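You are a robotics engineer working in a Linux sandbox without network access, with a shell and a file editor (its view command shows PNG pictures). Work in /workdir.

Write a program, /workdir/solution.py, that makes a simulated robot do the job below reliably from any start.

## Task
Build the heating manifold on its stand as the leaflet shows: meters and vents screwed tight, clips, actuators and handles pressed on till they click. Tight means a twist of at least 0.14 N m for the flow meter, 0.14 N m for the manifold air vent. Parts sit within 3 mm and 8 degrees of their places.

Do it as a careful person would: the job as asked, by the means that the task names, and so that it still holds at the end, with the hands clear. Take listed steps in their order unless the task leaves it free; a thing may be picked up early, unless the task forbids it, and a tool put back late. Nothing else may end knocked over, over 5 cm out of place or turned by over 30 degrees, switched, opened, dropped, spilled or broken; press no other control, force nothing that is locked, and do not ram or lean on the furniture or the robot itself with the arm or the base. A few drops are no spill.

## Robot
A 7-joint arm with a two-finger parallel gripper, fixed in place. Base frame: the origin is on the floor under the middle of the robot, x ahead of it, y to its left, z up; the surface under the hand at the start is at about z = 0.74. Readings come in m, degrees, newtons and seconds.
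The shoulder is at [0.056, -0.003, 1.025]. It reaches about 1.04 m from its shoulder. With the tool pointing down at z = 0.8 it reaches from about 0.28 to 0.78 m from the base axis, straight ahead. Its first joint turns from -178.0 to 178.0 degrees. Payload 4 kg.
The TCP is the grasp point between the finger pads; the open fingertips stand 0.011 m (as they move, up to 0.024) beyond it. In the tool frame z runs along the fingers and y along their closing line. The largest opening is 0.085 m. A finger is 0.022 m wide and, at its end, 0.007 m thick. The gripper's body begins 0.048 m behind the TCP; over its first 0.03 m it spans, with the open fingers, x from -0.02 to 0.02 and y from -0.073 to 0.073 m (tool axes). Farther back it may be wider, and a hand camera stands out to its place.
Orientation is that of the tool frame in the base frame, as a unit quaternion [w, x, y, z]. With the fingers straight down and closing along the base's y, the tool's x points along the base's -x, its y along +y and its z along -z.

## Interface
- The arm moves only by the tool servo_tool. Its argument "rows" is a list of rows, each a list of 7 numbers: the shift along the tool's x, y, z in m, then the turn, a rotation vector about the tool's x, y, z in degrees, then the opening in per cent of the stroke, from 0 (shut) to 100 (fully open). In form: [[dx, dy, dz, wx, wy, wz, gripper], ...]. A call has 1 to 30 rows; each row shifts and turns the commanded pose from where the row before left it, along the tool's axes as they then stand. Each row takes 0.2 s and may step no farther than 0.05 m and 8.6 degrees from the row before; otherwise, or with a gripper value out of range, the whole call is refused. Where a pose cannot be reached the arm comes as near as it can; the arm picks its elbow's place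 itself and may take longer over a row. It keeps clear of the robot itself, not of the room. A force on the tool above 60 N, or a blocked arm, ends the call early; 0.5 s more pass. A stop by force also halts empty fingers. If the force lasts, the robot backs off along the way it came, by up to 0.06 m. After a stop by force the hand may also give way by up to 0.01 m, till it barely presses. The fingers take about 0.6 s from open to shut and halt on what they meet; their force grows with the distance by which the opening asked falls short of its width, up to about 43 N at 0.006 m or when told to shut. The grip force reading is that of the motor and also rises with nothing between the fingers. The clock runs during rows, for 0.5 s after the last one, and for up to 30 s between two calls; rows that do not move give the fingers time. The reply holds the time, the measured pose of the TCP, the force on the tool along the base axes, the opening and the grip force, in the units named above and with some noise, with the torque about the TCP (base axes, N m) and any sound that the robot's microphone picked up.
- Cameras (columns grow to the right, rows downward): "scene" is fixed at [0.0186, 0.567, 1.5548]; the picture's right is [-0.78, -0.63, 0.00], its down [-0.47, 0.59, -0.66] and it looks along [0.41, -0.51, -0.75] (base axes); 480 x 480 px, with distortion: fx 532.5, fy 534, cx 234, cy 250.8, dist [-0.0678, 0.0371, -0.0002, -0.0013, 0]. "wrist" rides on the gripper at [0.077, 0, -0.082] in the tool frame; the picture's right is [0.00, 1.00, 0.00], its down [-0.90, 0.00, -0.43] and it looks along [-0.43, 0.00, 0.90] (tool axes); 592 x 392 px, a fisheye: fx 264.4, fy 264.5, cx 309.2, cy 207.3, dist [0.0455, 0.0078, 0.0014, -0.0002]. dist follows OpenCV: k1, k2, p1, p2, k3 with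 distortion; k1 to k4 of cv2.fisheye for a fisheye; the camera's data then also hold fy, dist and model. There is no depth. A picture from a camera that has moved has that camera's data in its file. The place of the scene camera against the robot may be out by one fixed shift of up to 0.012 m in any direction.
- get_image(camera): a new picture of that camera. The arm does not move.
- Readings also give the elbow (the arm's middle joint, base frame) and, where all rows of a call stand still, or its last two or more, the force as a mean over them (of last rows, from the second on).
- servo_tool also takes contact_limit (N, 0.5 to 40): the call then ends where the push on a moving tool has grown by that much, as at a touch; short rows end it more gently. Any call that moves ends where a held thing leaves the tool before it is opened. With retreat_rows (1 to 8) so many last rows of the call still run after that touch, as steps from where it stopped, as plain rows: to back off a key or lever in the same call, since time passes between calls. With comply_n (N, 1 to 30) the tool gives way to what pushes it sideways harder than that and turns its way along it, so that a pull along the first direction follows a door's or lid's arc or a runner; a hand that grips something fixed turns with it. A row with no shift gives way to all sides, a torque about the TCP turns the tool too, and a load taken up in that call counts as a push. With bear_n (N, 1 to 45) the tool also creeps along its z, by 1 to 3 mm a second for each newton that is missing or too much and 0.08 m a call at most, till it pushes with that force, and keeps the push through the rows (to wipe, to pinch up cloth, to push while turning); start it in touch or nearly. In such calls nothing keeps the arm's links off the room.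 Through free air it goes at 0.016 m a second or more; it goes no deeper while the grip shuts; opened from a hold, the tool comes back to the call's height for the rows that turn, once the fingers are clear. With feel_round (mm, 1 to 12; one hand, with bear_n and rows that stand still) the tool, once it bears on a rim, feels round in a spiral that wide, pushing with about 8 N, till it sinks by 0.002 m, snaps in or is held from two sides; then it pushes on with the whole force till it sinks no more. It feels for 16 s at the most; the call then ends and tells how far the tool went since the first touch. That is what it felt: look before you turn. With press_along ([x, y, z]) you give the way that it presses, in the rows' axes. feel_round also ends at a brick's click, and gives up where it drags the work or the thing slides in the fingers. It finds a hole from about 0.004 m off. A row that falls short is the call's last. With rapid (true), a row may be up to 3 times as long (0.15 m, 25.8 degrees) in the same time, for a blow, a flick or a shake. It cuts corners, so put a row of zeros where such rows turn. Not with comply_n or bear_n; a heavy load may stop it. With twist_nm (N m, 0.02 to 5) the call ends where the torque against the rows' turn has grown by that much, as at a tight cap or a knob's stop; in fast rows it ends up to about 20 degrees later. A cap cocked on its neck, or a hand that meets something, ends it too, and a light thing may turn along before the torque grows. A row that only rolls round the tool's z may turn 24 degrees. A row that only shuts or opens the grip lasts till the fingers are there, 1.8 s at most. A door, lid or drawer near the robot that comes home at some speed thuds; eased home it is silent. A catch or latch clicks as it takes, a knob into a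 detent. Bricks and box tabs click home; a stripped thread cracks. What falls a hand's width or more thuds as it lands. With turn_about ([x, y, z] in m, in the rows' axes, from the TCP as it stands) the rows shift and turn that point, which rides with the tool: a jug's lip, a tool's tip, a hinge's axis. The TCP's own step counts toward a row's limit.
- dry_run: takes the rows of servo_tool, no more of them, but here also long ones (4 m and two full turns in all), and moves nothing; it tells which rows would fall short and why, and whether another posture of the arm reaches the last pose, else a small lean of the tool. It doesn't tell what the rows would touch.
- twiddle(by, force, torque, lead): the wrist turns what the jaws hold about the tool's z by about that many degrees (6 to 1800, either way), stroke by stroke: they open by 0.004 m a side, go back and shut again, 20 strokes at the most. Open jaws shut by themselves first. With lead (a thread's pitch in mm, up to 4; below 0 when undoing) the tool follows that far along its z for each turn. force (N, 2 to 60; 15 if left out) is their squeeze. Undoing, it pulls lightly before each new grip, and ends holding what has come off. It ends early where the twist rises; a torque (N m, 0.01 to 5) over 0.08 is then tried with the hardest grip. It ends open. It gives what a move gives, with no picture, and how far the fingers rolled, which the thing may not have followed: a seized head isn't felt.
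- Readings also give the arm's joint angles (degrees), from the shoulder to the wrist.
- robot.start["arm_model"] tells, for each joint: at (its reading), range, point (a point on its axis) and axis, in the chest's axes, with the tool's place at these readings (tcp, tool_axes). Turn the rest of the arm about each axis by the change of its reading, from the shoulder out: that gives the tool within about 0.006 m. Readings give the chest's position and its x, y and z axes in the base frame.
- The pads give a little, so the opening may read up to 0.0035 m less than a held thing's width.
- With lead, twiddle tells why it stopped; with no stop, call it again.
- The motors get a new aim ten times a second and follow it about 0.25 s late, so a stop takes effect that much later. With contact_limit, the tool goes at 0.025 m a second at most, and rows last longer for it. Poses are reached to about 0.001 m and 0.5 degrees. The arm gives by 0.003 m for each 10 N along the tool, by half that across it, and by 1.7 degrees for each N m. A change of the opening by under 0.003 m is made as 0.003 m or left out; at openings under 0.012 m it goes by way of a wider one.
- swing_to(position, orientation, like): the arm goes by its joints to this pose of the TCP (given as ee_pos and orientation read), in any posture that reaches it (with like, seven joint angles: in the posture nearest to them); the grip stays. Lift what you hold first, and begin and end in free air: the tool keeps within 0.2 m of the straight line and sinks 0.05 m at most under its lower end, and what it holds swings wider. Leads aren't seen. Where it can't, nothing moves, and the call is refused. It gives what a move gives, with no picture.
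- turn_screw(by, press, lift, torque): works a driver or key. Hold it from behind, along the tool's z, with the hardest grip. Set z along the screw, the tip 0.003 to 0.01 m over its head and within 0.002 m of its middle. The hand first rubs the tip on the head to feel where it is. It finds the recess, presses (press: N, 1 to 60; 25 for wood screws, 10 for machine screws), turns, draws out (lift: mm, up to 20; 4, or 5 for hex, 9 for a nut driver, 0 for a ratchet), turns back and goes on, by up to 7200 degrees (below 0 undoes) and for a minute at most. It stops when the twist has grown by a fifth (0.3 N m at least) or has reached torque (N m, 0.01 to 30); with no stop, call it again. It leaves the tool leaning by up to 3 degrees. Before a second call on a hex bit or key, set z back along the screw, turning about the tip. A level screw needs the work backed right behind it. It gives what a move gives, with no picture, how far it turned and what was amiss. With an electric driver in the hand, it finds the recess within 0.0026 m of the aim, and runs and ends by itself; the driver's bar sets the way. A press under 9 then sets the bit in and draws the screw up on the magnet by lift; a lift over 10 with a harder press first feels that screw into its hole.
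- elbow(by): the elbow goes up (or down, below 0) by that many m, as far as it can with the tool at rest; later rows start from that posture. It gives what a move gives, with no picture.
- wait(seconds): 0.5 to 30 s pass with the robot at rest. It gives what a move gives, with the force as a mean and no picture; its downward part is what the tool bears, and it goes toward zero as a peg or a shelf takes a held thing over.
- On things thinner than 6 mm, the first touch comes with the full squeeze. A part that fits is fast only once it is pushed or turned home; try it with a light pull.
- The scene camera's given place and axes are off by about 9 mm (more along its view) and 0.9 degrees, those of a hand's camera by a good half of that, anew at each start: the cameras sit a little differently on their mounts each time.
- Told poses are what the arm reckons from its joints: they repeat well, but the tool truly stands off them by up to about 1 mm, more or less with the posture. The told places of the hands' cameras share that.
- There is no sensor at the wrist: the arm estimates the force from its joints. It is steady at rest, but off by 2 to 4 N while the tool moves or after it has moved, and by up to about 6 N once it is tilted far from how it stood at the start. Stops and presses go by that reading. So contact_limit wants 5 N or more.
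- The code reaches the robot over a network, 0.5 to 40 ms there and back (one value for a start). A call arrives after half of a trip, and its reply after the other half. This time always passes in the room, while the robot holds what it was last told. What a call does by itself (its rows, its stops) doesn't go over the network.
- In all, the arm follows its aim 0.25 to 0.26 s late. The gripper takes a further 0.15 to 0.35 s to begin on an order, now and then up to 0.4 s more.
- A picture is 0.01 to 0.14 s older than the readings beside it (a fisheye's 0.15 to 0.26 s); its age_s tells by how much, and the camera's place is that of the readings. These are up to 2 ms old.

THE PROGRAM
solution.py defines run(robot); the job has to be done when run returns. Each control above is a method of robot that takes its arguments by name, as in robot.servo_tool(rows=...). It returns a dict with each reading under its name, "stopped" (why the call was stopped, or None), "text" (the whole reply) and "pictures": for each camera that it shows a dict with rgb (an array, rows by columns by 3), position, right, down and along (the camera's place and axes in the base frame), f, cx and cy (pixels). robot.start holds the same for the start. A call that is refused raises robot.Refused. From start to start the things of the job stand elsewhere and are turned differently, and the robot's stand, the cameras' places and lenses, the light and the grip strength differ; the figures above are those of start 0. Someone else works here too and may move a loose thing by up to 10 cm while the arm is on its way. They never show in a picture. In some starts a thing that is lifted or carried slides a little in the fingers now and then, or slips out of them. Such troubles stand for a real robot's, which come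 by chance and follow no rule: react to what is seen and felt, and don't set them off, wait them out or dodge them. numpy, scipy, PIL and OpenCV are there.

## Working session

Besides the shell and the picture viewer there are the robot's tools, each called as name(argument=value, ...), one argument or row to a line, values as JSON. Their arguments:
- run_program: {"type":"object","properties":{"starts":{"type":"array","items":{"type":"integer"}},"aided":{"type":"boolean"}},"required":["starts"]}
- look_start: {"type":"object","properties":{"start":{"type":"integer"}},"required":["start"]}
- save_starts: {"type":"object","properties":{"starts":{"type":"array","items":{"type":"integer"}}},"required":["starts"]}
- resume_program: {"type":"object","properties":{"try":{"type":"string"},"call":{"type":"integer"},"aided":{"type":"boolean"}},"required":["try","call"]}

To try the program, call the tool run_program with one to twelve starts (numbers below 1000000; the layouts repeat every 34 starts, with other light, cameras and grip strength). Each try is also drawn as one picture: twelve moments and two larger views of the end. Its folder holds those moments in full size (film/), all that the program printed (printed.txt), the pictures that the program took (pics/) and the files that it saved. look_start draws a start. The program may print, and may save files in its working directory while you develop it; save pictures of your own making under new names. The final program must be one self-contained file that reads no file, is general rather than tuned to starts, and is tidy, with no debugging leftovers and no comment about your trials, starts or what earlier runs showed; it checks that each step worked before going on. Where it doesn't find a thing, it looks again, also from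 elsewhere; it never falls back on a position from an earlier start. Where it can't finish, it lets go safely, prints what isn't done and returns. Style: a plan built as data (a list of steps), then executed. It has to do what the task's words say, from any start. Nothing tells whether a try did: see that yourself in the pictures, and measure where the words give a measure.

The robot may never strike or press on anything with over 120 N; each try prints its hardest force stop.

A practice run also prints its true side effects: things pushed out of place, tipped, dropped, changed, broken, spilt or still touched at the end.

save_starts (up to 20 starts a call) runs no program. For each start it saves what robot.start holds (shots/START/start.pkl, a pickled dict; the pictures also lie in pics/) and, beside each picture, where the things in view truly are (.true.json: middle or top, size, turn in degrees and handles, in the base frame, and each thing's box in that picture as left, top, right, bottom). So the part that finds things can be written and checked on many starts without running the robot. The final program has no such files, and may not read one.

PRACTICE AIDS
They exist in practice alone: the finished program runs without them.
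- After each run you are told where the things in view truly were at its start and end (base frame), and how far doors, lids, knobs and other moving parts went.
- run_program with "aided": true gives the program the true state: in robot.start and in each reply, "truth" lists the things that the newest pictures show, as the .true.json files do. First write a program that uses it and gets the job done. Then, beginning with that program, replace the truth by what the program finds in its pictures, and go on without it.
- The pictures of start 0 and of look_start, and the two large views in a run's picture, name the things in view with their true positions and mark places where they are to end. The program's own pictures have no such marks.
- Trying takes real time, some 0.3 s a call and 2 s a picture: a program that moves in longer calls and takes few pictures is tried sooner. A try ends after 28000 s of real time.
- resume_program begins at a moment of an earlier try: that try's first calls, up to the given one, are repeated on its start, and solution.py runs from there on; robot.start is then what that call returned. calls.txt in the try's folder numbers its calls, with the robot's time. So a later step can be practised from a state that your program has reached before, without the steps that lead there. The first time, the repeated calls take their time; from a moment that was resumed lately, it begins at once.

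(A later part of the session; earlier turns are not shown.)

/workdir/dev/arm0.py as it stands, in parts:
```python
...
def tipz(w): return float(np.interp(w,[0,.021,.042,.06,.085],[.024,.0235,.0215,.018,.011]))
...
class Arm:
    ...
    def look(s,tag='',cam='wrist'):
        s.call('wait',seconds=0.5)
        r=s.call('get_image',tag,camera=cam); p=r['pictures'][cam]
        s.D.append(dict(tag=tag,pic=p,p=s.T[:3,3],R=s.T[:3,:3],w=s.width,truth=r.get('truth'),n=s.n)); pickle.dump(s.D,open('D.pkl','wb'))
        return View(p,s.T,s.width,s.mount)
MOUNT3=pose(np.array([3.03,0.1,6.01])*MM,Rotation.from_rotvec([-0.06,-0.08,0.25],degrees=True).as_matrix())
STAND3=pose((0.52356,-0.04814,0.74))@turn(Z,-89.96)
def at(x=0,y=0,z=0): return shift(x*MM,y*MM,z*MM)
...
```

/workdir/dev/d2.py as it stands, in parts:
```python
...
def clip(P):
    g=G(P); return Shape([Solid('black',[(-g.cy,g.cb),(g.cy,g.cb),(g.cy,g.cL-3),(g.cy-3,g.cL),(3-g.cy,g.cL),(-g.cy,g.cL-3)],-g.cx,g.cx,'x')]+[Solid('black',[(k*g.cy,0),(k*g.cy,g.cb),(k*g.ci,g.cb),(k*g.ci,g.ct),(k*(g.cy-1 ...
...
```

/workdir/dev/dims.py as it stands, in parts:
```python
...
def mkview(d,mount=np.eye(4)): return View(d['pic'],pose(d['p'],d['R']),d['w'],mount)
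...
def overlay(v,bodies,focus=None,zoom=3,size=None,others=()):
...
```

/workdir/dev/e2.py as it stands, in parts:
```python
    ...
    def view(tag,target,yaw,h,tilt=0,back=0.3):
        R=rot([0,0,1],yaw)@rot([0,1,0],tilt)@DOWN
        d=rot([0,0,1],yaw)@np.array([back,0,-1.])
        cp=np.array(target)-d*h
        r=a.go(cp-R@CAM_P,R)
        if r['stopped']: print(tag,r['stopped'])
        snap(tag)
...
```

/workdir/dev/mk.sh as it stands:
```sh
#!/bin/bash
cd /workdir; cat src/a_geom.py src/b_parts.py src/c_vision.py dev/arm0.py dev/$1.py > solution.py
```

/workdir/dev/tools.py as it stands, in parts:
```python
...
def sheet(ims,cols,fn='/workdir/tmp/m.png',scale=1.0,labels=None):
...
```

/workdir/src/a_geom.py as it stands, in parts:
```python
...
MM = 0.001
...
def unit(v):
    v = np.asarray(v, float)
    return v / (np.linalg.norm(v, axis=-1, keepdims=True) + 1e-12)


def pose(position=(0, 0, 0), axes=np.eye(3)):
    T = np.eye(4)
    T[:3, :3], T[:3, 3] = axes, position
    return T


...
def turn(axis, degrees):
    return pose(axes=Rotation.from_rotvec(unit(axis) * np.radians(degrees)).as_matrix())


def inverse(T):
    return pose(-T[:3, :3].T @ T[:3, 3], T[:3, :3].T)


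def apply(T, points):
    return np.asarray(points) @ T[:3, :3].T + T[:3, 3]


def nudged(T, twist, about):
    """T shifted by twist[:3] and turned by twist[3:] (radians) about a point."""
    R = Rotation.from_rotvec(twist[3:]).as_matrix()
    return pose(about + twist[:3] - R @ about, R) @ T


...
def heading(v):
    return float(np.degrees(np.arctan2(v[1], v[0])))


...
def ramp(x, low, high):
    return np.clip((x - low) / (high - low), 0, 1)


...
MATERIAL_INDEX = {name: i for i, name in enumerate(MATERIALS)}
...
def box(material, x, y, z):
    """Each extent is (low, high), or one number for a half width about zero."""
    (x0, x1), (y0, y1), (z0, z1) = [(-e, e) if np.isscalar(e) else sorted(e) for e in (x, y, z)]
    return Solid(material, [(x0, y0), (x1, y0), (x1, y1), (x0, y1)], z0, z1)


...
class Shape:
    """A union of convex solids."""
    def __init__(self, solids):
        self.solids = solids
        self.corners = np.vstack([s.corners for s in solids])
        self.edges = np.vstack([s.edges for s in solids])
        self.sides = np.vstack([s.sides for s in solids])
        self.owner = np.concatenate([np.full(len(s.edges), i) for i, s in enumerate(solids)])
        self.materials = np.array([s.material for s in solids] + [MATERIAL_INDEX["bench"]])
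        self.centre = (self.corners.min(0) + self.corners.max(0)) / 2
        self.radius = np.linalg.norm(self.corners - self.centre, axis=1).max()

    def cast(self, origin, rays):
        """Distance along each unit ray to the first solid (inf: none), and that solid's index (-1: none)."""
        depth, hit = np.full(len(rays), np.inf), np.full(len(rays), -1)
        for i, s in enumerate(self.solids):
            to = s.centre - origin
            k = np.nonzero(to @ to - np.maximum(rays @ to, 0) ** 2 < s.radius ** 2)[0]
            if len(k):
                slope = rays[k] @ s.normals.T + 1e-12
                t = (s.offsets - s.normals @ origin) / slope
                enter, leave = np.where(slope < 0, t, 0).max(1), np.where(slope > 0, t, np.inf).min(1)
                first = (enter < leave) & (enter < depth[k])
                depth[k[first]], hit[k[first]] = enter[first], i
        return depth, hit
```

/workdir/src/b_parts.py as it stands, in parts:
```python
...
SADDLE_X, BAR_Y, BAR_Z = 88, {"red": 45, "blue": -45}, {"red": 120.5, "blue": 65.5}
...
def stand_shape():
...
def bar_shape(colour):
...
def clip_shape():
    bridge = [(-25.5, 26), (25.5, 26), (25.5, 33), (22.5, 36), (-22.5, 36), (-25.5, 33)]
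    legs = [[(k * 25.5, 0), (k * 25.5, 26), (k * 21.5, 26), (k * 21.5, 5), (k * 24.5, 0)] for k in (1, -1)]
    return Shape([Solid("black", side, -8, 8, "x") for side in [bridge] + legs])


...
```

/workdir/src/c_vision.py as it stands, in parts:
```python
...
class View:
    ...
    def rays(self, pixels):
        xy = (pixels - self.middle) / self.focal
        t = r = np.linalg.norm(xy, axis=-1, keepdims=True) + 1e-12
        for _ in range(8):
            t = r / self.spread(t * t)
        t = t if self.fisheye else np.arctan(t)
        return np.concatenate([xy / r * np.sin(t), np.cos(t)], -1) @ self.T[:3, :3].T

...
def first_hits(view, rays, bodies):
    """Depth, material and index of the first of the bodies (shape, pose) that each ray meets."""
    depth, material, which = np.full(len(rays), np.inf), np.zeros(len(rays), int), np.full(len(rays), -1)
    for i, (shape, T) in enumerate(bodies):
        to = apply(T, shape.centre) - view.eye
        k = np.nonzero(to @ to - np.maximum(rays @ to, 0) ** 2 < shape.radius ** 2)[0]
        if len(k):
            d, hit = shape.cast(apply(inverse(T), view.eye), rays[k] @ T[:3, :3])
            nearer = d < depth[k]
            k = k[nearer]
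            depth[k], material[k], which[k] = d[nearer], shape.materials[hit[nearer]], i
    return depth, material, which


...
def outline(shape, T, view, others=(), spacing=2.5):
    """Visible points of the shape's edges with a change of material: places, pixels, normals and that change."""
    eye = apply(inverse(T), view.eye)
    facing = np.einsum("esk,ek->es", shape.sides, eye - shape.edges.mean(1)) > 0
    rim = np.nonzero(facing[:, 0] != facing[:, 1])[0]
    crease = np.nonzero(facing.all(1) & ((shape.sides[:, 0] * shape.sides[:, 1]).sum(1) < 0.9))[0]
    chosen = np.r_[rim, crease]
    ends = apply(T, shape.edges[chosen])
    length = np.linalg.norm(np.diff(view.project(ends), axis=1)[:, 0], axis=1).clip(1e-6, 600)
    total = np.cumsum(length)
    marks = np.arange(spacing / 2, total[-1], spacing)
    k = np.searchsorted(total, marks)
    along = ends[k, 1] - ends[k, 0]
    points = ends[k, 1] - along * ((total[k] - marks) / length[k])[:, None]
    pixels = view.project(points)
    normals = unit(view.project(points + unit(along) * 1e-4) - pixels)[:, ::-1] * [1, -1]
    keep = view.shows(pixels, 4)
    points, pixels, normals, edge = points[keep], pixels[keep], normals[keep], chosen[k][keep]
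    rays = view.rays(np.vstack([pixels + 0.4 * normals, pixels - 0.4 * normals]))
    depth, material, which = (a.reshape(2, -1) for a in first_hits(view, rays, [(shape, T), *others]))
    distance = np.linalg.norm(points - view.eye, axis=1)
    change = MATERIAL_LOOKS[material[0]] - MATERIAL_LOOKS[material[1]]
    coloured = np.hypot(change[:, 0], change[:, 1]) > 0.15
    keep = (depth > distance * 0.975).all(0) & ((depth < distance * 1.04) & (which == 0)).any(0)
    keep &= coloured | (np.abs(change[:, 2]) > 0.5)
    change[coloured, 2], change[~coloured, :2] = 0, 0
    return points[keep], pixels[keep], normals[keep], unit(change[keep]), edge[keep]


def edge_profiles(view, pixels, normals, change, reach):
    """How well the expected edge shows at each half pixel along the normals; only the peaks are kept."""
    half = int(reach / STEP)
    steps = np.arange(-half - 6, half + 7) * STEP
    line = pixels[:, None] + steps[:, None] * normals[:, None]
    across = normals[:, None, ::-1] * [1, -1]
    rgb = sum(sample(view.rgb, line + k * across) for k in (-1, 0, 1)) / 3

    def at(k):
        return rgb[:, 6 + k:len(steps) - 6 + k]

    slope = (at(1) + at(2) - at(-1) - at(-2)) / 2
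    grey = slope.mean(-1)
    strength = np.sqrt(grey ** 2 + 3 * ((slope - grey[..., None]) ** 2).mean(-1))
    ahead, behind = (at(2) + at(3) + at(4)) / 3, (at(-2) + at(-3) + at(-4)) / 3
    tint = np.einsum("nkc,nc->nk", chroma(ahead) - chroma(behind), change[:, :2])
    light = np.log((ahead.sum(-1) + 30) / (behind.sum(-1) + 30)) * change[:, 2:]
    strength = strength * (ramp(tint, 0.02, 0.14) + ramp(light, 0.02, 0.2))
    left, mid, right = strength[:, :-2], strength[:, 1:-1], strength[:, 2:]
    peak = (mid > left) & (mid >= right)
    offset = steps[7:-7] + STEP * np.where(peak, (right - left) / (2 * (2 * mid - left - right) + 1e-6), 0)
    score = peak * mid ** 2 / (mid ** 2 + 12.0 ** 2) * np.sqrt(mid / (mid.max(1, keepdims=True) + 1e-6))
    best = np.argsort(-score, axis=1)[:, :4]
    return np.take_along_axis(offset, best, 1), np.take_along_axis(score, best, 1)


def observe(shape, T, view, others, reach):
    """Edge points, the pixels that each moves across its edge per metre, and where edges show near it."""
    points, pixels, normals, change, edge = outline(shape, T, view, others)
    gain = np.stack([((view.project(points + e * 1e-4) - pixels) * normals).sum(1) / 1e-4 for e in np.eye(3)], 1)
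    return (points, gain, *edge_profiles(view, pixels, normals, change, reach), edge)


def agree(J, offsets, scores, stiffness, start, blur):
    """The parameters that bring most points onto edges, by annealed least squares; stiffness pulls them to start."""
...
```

```bash
cd /workdir; cat > dev/lg.sh <<'E'
#!/bin/bash
cat $(ls -d /workdir/runs/* | tail -1)/log.txt | grep -v -e "wait  " "$@" | cut -c1-330
E
chmod +x dev/lg.sh; dev/lg.sh
```

```text
1 servo jaws 1.3 [ 381.4 -256.  1126. ] F [0.2, 0.1, 0.1] M [-0.01, -0.01, 0.01] w 0.0552 0.0
2 swing  6.2 [ 333.7 -221.4 1000.1] F [-1.0, -1.3, 0.5] M [0.26, 0.02, -0.09] w 0.0552 0.1
3 servo  7.5 [ 334.  -220.9  859. ] F [-0.4, -0.2, 1.4] M [0.0, 0.24, -0.1] w 0.0552 0.1
4 servo grasp 9.6 [ 334.2 -221.5  799. ] F [-3.1, -0.3, 1.5] M [0.05, -0.27, -0.09] w 0.0552 0.1
5 servo jaws 11.4 [ 333.9 -220.9  799.1] F [-3.5, -0.3, 1.1] M [-0.12, -0.22, -0.04] w 0.032 39.7
6 servo still 12.5 [ 333.9 -220.9  799.1] F [-4.4, -0.7, 3.0] M [0.4, -0.33, -0.04] w 0.032 39.6
7 servo lift 14.2 [ 333.9 -221.3  819.2] F [-1.0, -1.4, -4.4] M [0.42, 0.04, -0.29] w 0.032 39.5
8 servo lift 15.9 [ 334.2 -220.6  919.4] F [-1.0, 0.2, -4.7] M [0.02, -0.06, -0.01] w 0.032 39.7
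9 servo still 17.0 [ 334.2 -220.5  919.8] F [-1.2, 0.2, -4.7] M [0.04, -0.09, -0.03] w 0.032 39.4
12 servo  19.1 [ 333.4 -221.5 1019.9] F [-1.0, -3.5, -5.6] M [0.67, -0.1, -0.07] w 0.032 39.9
13 servo  22.0 [477.6 -25.8 918. ] F [-0.9, -0.5, -5.9] M [0.13, 0.07, 0.06] w 0.032 40.2
14 servo above 23.3 [476.9 -26.4 863.2] F [-0.2, -1.2, -4.9] M [0.4, 0.16, 0.1] w 0.032 40.2
15 servo fine [1.6 0.2 0.3] 24.2 [478.2 -26.7 863.3] F [-0.9, -1.1, -4.4] M [0.26, -0.05, 0.01] w 0.032 39.1
16 servo fine [0.3 0.5 0.2] 25.1 [478.4 -26.2 863.8] F [-1.6, -1.3, -4.8] M [0.21, -0.24, 0.02] w 0.032 39.8
21 servo lower to [478.5 -26.2 818.5] 31.0 [479.1 -26.4 819.1] F [1.2, 1.4, 5.5] M [-0.53, 0.06, -0.08] w 0.032 39.6
22 servo still 32.1 [479.  -26.4 819. ] F [1.1, 0.4, 5.3] M [0.2, 0.03, 0.04] w 0.032 39.2
23 servo jaws 33.9 [479.2 -26.4 819.3] F [-0.9, 1.8, 0.2] M [-0.31, 0.04, 0.08] w 0.0455 0.1
24 servo lift 35.5 [476.9 -25.6 914.6] F [-0.1, -1.5, -0.3] M [0.29, 0.06, -0.15] w 0.0455 0.1
27 servo jaws 37.9 [476.8 -25.5 914.3] F [0.0, -1.5, -0.1] M [0.31, 0.08, -0.16] w 0.0557 0.0
28 servo up 38.8 [ 476.4  -25.8 1000. ] F [-1.6, -1.8, 2.7] M [0.32, -0.16, -0.24] w 0.0557 0.0
29 swing  41.1 [333.7 146.5 999.8] F [-1.7, 0.4, 1.2] M [0.1, -0.11, -0.14] w 0.0557 0.0
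30 servo  42.4 [333.3 146.7 858.9] F [-0.4, -1.7, -0.2] M [0.28, -0.01, 0.0] w 0.0557 0.0
31 servo grasp 44.5 [333.  146.6 799.4] F [-0.1, -0.4, 1.5] M [0.19, 0.01, -0.16] w 0.0557 0.1
32 servo fine [ 0.6 -0.3  0.3] 45.4 [334.6 146.  799.6] F [0.4, 0.7, 1.5] M [-0.02, 0.04, -0.31] w 0.0557 0.0
33 servo fine [-1.   0.3  0.1] 46.3 [333.2 146.7 799.5] F [-0.1, 1.0, 1.5] M [0.02, -0.02, -0.33] w 0.0557 0.1
34 servo fine [ 0.4 -0.4  0.2] 47.2 [333.4 145.7 799.7] F [0.2, 1.3, 1.2] M [-0.06, 0.04, -0.25] w 0.0557 0.1
35 servo fine [0.2 0.6 0. ] 48.1 [333.4 145.7 799.7] F [0.2, 1.0, 1.1] M [-0.04, 0.04, -0.28] w 0.0557 0.0
36 servo fine [0.2 0.6 0. ] 49.0 [334.  146.9 799.4] F [-0.8, 0.1, 1.2] M [0.09, -0.11, -0.33] w 0.0557 0.0
37 servo fine [-0.4 -0.6  0.3] 49.9 [333.5 146.6 799.3] F [-0.1, -0.1, 1.2] M [0.13, -0.04, -0.33] w 0.0557 0.1
38 servo jaws 51.2 [333.6 146.7 800.2] F [-3.3, -0.3, 3.0] M [0.38, -0.48, -0.03] w 0.032 39.9
39 servo still 52.3 [333.5 146.6 800.2] F [-3.7, 0.0, 4.1] M [0.46, -0.2, 0.05] w 0.032 40.1
40 servo lift 54.0 [333.6 146.8 820.4] F [0.3, -0.7, -5.0] M [0.13, 0.19, -0.17] w 0.032 39.3
41 servo lift 55.7 [334.1 146.2 920.1] F [-0.6, 0.2, -5.2] M [0.15, 0.09, -0.09] w 0.032 40.2
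42 servo still 56.8 [334.  146.2 919.9] F [-0.5, 0.0, -5.4] M [0.16, 0.08, -0.1] w 0.032 40.3
45 servo  58.9 [ 333.4  146.  1020. ] F [-0.9, -1.1, -5.1] M [0.37, -0.01, -0.24] w 0.032 39.7
46 servo  62.0 [568.5 -38.2 971.7] F [-1.9, -1.1, -4.3] M [0.03, 0.07, 0.13] w 0.032 39.4
47 servo above 63.3 [569.2 -38.4 916.5] F [-0.6, 0.1, -3.9] M [0.12, 0.01, -0.13] w 0.032 40.0
48 servo fine [-0.6  0.3  2. ] 64.2 [568.8 -38.3 918.7] F [-0.5, -0.7, -4.8] M [0.17, -0.01, -0.27] w 0.032 39.9
53 servo lower to [568.6 -38.1 873.5] 70.4 [568.9 -37.9 875.3] F [-0.2, -0.1, -3.2] M [0.15, -0.32, 0.05] w 0.032 39.3 stopped in row 17: TOUCH
54 servo still 71.5 [568.9 -37.9 875.3] F [0.7, 0.5, -3.7] M [0.1, -0.36, 0.13] w 0.032 40.3
55 servo jaws 72.8 [568.6 -38.1 875.5] F [-1.6, -0.1, 1.3] M [0.08, -0.24, 0.09] w 0.0455 0.0
56 servo lift 74.5 [568.9 -37.5 976. ] F [-1.1, 0.5, -0.6] M [0.05, -0.1, -0.08] w 0.0455 0.0
59 servo up 76.2 [569.2 -37.1 999.8] F [-1.6, -1.4, 0.4] M [0.22, -0.12, -0.05] w 0.0455 0.0
60 swing  80.7 [ 513.5   51.8 1000. ] F [-0.3, -0.5, 1.8] M [0.28, 0.09, 0.02] w 0.0455 0.1
61 servo  81.6 [514.1  51.9 954.7] F [0.0, -2.5, 2.1] M [0.43, 0.11, 0.08] w 0.0455 0.0
64 servo up 83.5 [ 513.6   51.7 1001.1] F [-0.4, -0.7, 1.8] M [0.0, 0.14, -0.1] w 0.0455 0.0
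65 swing  84.8 [513.1 -48.3 999.9] F [-0.5, -1.6, 0.7] M [0.26, 0.27, -0.27] w 0.0455 0.1
66 servo  85.7 [513.7 -48.3 954.8] F [0.7, -0.6, 1.1] M [0.04, 0.25, -0.13] w 0.0455 0.0
69 servo up 87.7 [ 513.   -48.  1000.7] F [-0.7, 1.6, 1.7] M [-0.17, 0.02, -0.26] w 0.0455 0.1
70 swing  89.0 [ 513.5 -148.7 1000. ] F [-0.8, -1.0, 0.4] M [0.13, -0.02, -0.11] w 0.0455 0.1
71 servo  89.9 [ 513.6 -148.2  955. ] F [-0.7, -0.7, 2.0] M [0.08, -0.08, -0.01] w 0.0455 0.1
```

```bash
cd /workdir
python3 - <<'E'
s=open('src/c_vision.py').read()
s=s.replace('''    """Visible points of the shape's edges with a change of material: places, pixels, normals and that change."""''','''    """Visible points on the shape's edges: places, pixels, normals, and how the look changes across them."""''')
s=s.replace('''    keep &= coloured | (np.abs(change[:, 2]) > 0.5)
    change[coloured, 2], change[~coloured, :2] = 0, 0
    return points[keep], pixels[keep], normals[keep], unit(change[keep]), edge[keep]
''','''    hidden = np.abs(depth - distance).max(0) < 0.003
    keep &= ~np.isnan(change[:, 0]) & (coloured | (np.abs(change[:, 2]) > 0.5) | shape.sharp[edge] | ~hidden)
    keep &= coloured | np.isin(material, PLAIN).all(0) | (change[:, 2] ** 2 > 0.25)
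    change[coloured, 2], change[~coloured, :2] = 0, 0
    return points[keep], pixels[keep], normals[keep], unit(np.nan_to_num(change[keep])), edge[keep]
''')
s=s.replace('''    crease = np.nonzero(facing.all(1) & ((shape.sides[:, 0] * shape.sides[:, 1]).sum(1) < 0.9))[0]
    chosen = np.r_[rim, crease]
''','''    chosen = np.r_[rim, np.nonzero(facing.all(1) & shape.sharp)[0]]
''')
s=s.replace('''    hidden = np.abs(depth - distance).max(0) < 0.003
    keep &= ~np.isnan(change[:, 0]) & (coloured | (np.abs(change[:, 2]) > 0.5) | shape.sharp[edge] | ~hidden)
    keep &= coloured | np.isin(material, PLAIN).all(0) | (change[:, 2] ** 2 > 0.25)
''','''    rise = (facet[0] * facet[1]).sum(1) < 0.9
    keep &= ~np.isnan(change[:, 0]) & (coloured | (np.abs(change[:, 2]) > 0.5) | rise)
''')
s=s.replace("depth, material, which = (a.reshape(2, -1) for a in first_hits(view, rays, [(shape, T), *others]))","depth, material, facet, which = (np.stack(np.split(a, 2)) for a in first_hits(view, rays, [(shape, T), *others]))")
s=s.replace('''    """Depth, material and index of the first of the bodies (shape, pose) that each ray meets."""
    depth, material, which = np.full(len(rays), np.inf), np.zeros(len(rays), int), np.full(len(rays), -1)
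''','''    """Depth, material, surface normal and index of the first of the bodies (shape, pose) that each ray meets."""
    depth, material, which = np.full(len(rays), np.inf), np.zeros(len(rays), int), np.full(len(rays), -1)
    facet = np.zeros_like(rays)
''')
s=s.replace('''            d, hit = shape.cast(apply(inverse(T), view.eye), rays[k] @ T[:3, :3])''','''            d, m, n = shape.cast(apply(inverse(T), view.eye), rays[k] @ T[:3, :3])''')
s=s.replace('''            depth[k], material[k], which[k] = d[nearer], shape.materials[hit[nearer]], i
    return depth, material, which''','''            depth[k], material[k], facet[k], which[k] = d[nearer], m[nearer], n[nearer] @ T[:3, :3].T, i
    return depth, material, facet, which''')
s=s.replace('''    strength = strength * (ramp(tint, 0.02, 0.14) + ramp(light, 0.02, 0.2))
''','''    uncoloured = ~change[:, :2].any(1, keepdims=True)
    strength = strength * np.maximum(ramp(tint, 0.02, 0.14) + ramp(light, 0.02, 0.2), 0.5 * uncoloured)
''')
s+='''

def fit(shape, T, views, sigma, others=lambda view: (), reaches=(6, 3), axes=np.eye(3)):
    """Refine a pose on the edges in the views. sigma: how unsure it is along (mm) and about (degrees) the axes.

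    Returns the pose and the share of the outline that lies on edges."""
    stiffness = 1 / np.r_[np.array(sigma[:3]) * MM, np.radians(sigma[3:])].clip(1e-7) ** 2
    gone, support = np.zeros(6), np.zeros(1)
    for reach in reaches:
        centre = apply(T, shape.centre)
        points, gain, offsets, scores, _ = (np.concatenate(a) for a in zip(
            *[observe(shape, T, view, others(view), reach) for view in views]))
        if len(points) < 20:
            return T, 0.0
        J = np.c_[gain @ axes, np.cross(points - centre, gain) @ axes]
        x, support = agree(J, offsets, scores, stiffness, -gone, reach / 2)
        T, gone = nudged(T, np.r_[axes @ x[:3], axes @ x[3:]], centre), gone + x
    return T, float(support.mean())
'''
open('src/c_vision.py','w').write(s)
s=open('src/a_geom.py').read()
s=s.replace('''        self.owner = np.concatenate([np.full(len(s.edges), i) for i, s in enumerate(solids)])
        self.materials = np.array([s.material for s in solids] + [MATERIAL_INDEX["bench"]])
''','''        self.sharp = (self.sides[:, 0] * self.sides[:, 1]).sum(1) < 0.9
''')
s=s.replace('''        """Distance along each unit ray to the first solid (inf: none), and that solid's index (-1: none)."""
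        depth, hit = np.full(len(rays), np.inf), np.full(len(rays), -1)
        for i, s in enumerate(self.solids):''','''        """Distance along each unit ray to the first solid (inf: none), its material and its normal there."""
        depth, material, normal = np.full(len(rays), np.inf), np.zeros(len(rays), int), np.zeros_like(rays)
        for s in self.solids:''')
s=s.replace('''                enter, leave = np.where(slope < 0, t, 0).max(1), np.where(slope > 0, t, np.inf).min(1)
                first = (enter < leave) & (enter < depth[k])
                depth[k[first]], hit[k[first]] = enter[first], i
        return depth, hit''','''                entries = np.where(slope < 0, t, 0)
                enter = entries.max(1)
                first = (enter < np.where(slope > 0, t, np.inf).min(1)) & (enter < depth[k])
                k = k[first]
                depth[k], material[k], normal[k] = enter[first], s.material, s.normals[entries[first].argmax(1)]
        return depth, material, normal''')
open('src/a_geom.py','w').write(s)
E
cat >> dev/arm0.py <<'E'
def finger_body(v):
    w=v.width/MM/2; t=tipz(v.width)/MM; s=[]
    for k in (1,-1):
        s+=[box('vague',11.7,(k*(w-0.7),k*(w+14)),(t-45,t+0.7)),box('vague',19,(k*(w-6),k*(w+33)),(-80,t-42))]
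    return [(Shape(s),v.tool)]
def inhand(a,shape,G,tag='inhand',v=None):
    v=v or a.look(tag); T,q=fit(shape,a.T@G,[v],(5,1,5,2,15,2),finger_body,(10,5,3),a.T[:3,:3]); G2=inverse(a.T)@T
    d=G2@inverse(G); print('   inhand q %.2f'%q,'dcentre',np.round((apply(G2,shape.centre)-apply(G,shape.centre))*1000,1),'drot',np.round(Rotation.from_matrix(d[:3,:3]).as_rotvec(degrees=True),1),file=a.log)
    a.D[-1]['bodies']=[(tag,T)]; pickle.dump(a.D,open('D.pkl','wb'))
    return G2
def refit(a,shape,T,v,sig=(3,3,0,0,0,1),others=[]):
    T2,q=fit(shape,T,[v],sig,lambda v:finger_body(v)+others,(6,3,3))
    print('   refit q %.2f'%q,np.round((apply(T2,shape.centre)-apply(T,shape.centre))*1000,1),np.round(Rotation.from_matrix(T2[:3,:3]@T[:3,:3].T).as_rotvec(degrees=True),1),file=a.log)
    return T2
def lying(sh,c,yaw,tilt=90,ax=Y): return pose(c)@turn(Z,yaw)@turn(ax,tilt)@pose(-sh.centre)
E
cat > dev/d3.py <<'E'
from dev.dims import *
exec(open('src/b_parts.py').read()); exec(open('dev/arm0.py').read())
D=pickle.load(open('runs/011_start3/D.pkl','rb')); V=[mkview(d,MOUNT3) for d in D if d['tag']=='done']
st=stand_shape(); B={}
for c in ('red','blue'):
    S=STAND3@at(0,BAR_Y[c],BAR_Z[c]); T,q=fit(bar_shape(c),S,V,(3,3,3,2,2,2),lambda v:finger_body(v)+[(st,STAND3)],(6,3,3)); B[c]=T
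    print(c,q,(inverse(STAND3)@T)[:3,3]*1000,Rotation.from_matrix((inverse(STAND3)@T)[:3,:3]).as_rotvec(degrees=True))
T,q=fit(st,STAND3,V,(3,3,3,0,0,2),lambda v:finger_body(v)+[(bar_shape(c),B[c]) for c in B]); print(q,(inverse(STAND3)@T)[:3,3]*1000)
ims=[overlay(v,[(bar_shape(c),B[c]) for c in B],None,3,660,finger_body(v)+[(st,STAND3)]) for v in V]
D=pickle.load(open('runs/009_start3/D.pkl','rb')); V=[mkview(d,MOUNT3) for d in D]
sh=clip_shape()
for idx,c,yaw in (([32,33,34,35],(.553,.4,.748),-95),([54,55],(.466,-.422,.748),-103)):
  for ii in [idx]+[[i] for i in idx]:
    T,q=fit(sh,lying(sh,c,yaw),[V[i] for i in ii],(5,5,0,0,0,10),finger_body,(8,4,3)); print(ii,q,apply(T,sh.centre)*1000,heading(T[:3,2]))
  ims+=[overlay(V[i],[(sh,T)],None,4,440) for i in idx[:2]]
sheet([ims[0],ims[1],ims[2]],3,'tmp/a.png'); sheet(ims[3:],4,'tmp/b.png')
a,b=cv2.imread('tmp/a.png'),cv2.imread('tmp/b.png'); b=np.pad(b,((0,0),(0,a.shape[1]-b.shape[1]),(0,0))); cv2.imwrite('tmp/m.png',np.vstack([a,b]))
E
python3 -m dev.d3
```

```text
red 0.5496386997342376 [  0.2   45.2  121.83] [ 1.28 -0.09  0.09]
blue 0.48660671413892015 [ -0.37 -45.13  66.7 ] [ 0.7  -0.25  0.08]
0.484746356118742 [-0.21  0.06 -0.02]
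[32, 33, 34, 35] 0.20061008888988804 [553.74 401.72 748.  ] -93.90633854665374
[32] 0.20203049337615525 [552.57 401.78 748.  ] -94.15966604716873
[33] 0.38728449959917016 [550.65 401.91 748.  ] -94.3785026278916
[34] 0.301855621387092 [553.64 402.04 748.  ] -94.0837350625697
[35] 0.35272713675282885 [550.91 401.82 748.  ] -94.63685008732972
[54, 55] 0.26475495211847205 [ 464.93 -420.15  748.  ] -102.60373182853992
[54] 0.23500068797155055 [ 465.05 -420.14  748.  ] -102.40612184907502
[55] 0.30867212715228604 [ 464.79 -420.23  748.  ] -103.08822531773497
```

View /workdir/tmp/m.png

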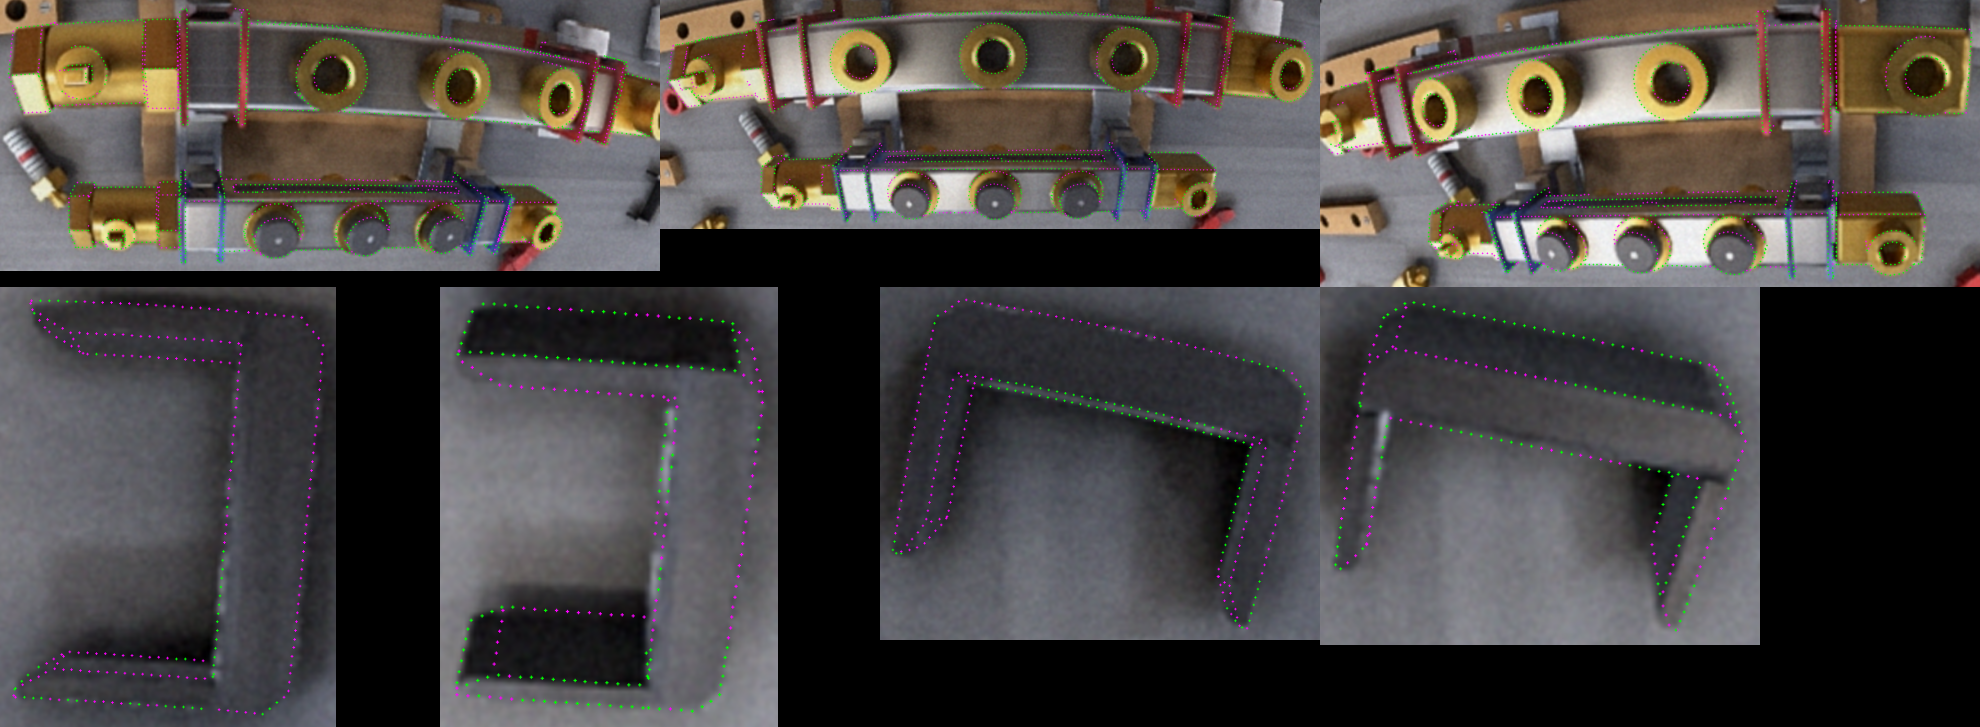

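```bash
cd /workdir && ls -la . src dev runs && cat dev/mk.sh dev/lg.sh
```

```text
.:
total 64
drwxr-xr-x  9 agent agent  4096 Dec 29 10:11 .
drwxr-xr-x 22 root  root   4096 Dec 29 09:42 ..
drwxr-xr-x  2 agent agent  4096 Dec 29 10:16 dev
drwxr-xr-x  2 agent agent  4096 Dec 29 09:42 pics
drwxr-xr-x 11 agent agent  4096 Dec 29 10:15 runs
drwxr-xr-x 36 agent agent  4096 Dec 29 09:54 shots
-rw-r--r--  1 agent agent 22387 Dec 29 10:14 solution.py
drwxr-xr-x  2 agent agent  4096 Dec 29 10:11 src
drwxr-xr-x  3 agent agent  4096 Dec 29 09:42 start0
drwxr-xr-x  2 agent agent  4096 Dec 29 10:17 tmp

dev:
total 76
drwxr-xr-x 2 agent agent 4096 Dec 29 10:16 .
drwxr-xr-x 9 agent agent 4096 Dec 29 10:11 ..
-rw-r--r-- 1 agent agent 6233 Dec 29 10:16 arm0.py
-rw-r--r-- 1 agent agent 3973 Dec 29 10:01 ba.py
-rw-r--r-- 1 agent agent 2106 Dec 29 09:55 base.py
-rw-r--r-- 1 agent agent 3246 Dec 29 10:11 d1.py
-rw-r--r-- 1 agent agent 3689 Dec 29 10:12 d2.py
-rw-r--r-- 1 agent agent 1376 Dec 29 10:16 d3.py
-rw-r--r-- 1 agent agent 3863 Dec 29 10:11 dims.py
-rw-r--r-- 1 agent agent  586 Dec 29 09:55 e1.py
-rw-r--r-- 1 agent agent 1694 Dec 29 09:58 e2.py
-rw-r--r-- 1 agent agent  890 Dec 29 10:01 e3.py
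-rw-r--r-- 1 agent agent 2298 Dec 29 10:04 e4.py
-rw-r--r-- 1 agent agent  863 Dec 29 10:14 e5.py
-rwxr-xr-x 1 agent agent  100 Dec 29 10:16 lg.sh
-rwxr-xr-x 1 agent agent  110 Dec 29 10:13 mk.sh
-rw-r--r-- 1 agent agent 3715 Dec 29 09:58 motion.py
-rw-r--r-- 1 agent agent 2009 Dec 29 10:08 tools.py

runs:
total 44
drwxr-xr-x 11 agent agent 4096 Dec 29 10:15 .
drwxr-xr-x  9 agent agent 4096 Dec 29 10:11 ..
drwxr-xr-x  3 agent agent 4096 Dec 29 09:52 002_start1
drwxr-xr-x  4 agent agent 4096 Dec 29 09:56 004_start0
drwxr-xr-x  4 agent agent 4096 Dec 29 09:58 005_start3
drwxr-xr-x  4 agent agent 4096 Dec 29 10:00 006_start3
drwxr-xr-x  4 agent agent 4096 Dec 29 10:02 007_start7
drwxr-xr-x  4 agent agent 4096 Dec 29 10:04 008_start3
drwxr-xr-x  4 agent agent 4096 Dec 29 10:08 009_start3
drwxr-xr-x  4 agent agent 4096 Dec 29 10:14 010_start3
drwxr-xr-x  4 agent agent 4096 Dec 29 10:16 011_start3

src:
total 32
drwxr-xr-x 2 agent agent 4096 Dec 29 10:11 .
drwxr-xr-x 9 agent agent 4096 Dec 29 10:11 ..
-rw-r--r-- 1 agent agent 5272 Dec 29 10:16 a_geom.py
-rw-r--r-- 1 agent agent 3385 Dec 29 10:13 b_parts.py
-rw-r--r-- 1 agent agent 8894 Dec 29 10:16 c_vision.py
#!/bin/bash
cd /workdir; cat src/a_geom.py src/b_parts.py src/c_vision.py dev/arm0.py dev/$1.py > solution.py
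#!/bin/bash
cat $(ls -d /workdir/runs/* | tail -1)/log.txt | grep -v -e "wait  " "$@" | cut -c1-330
```

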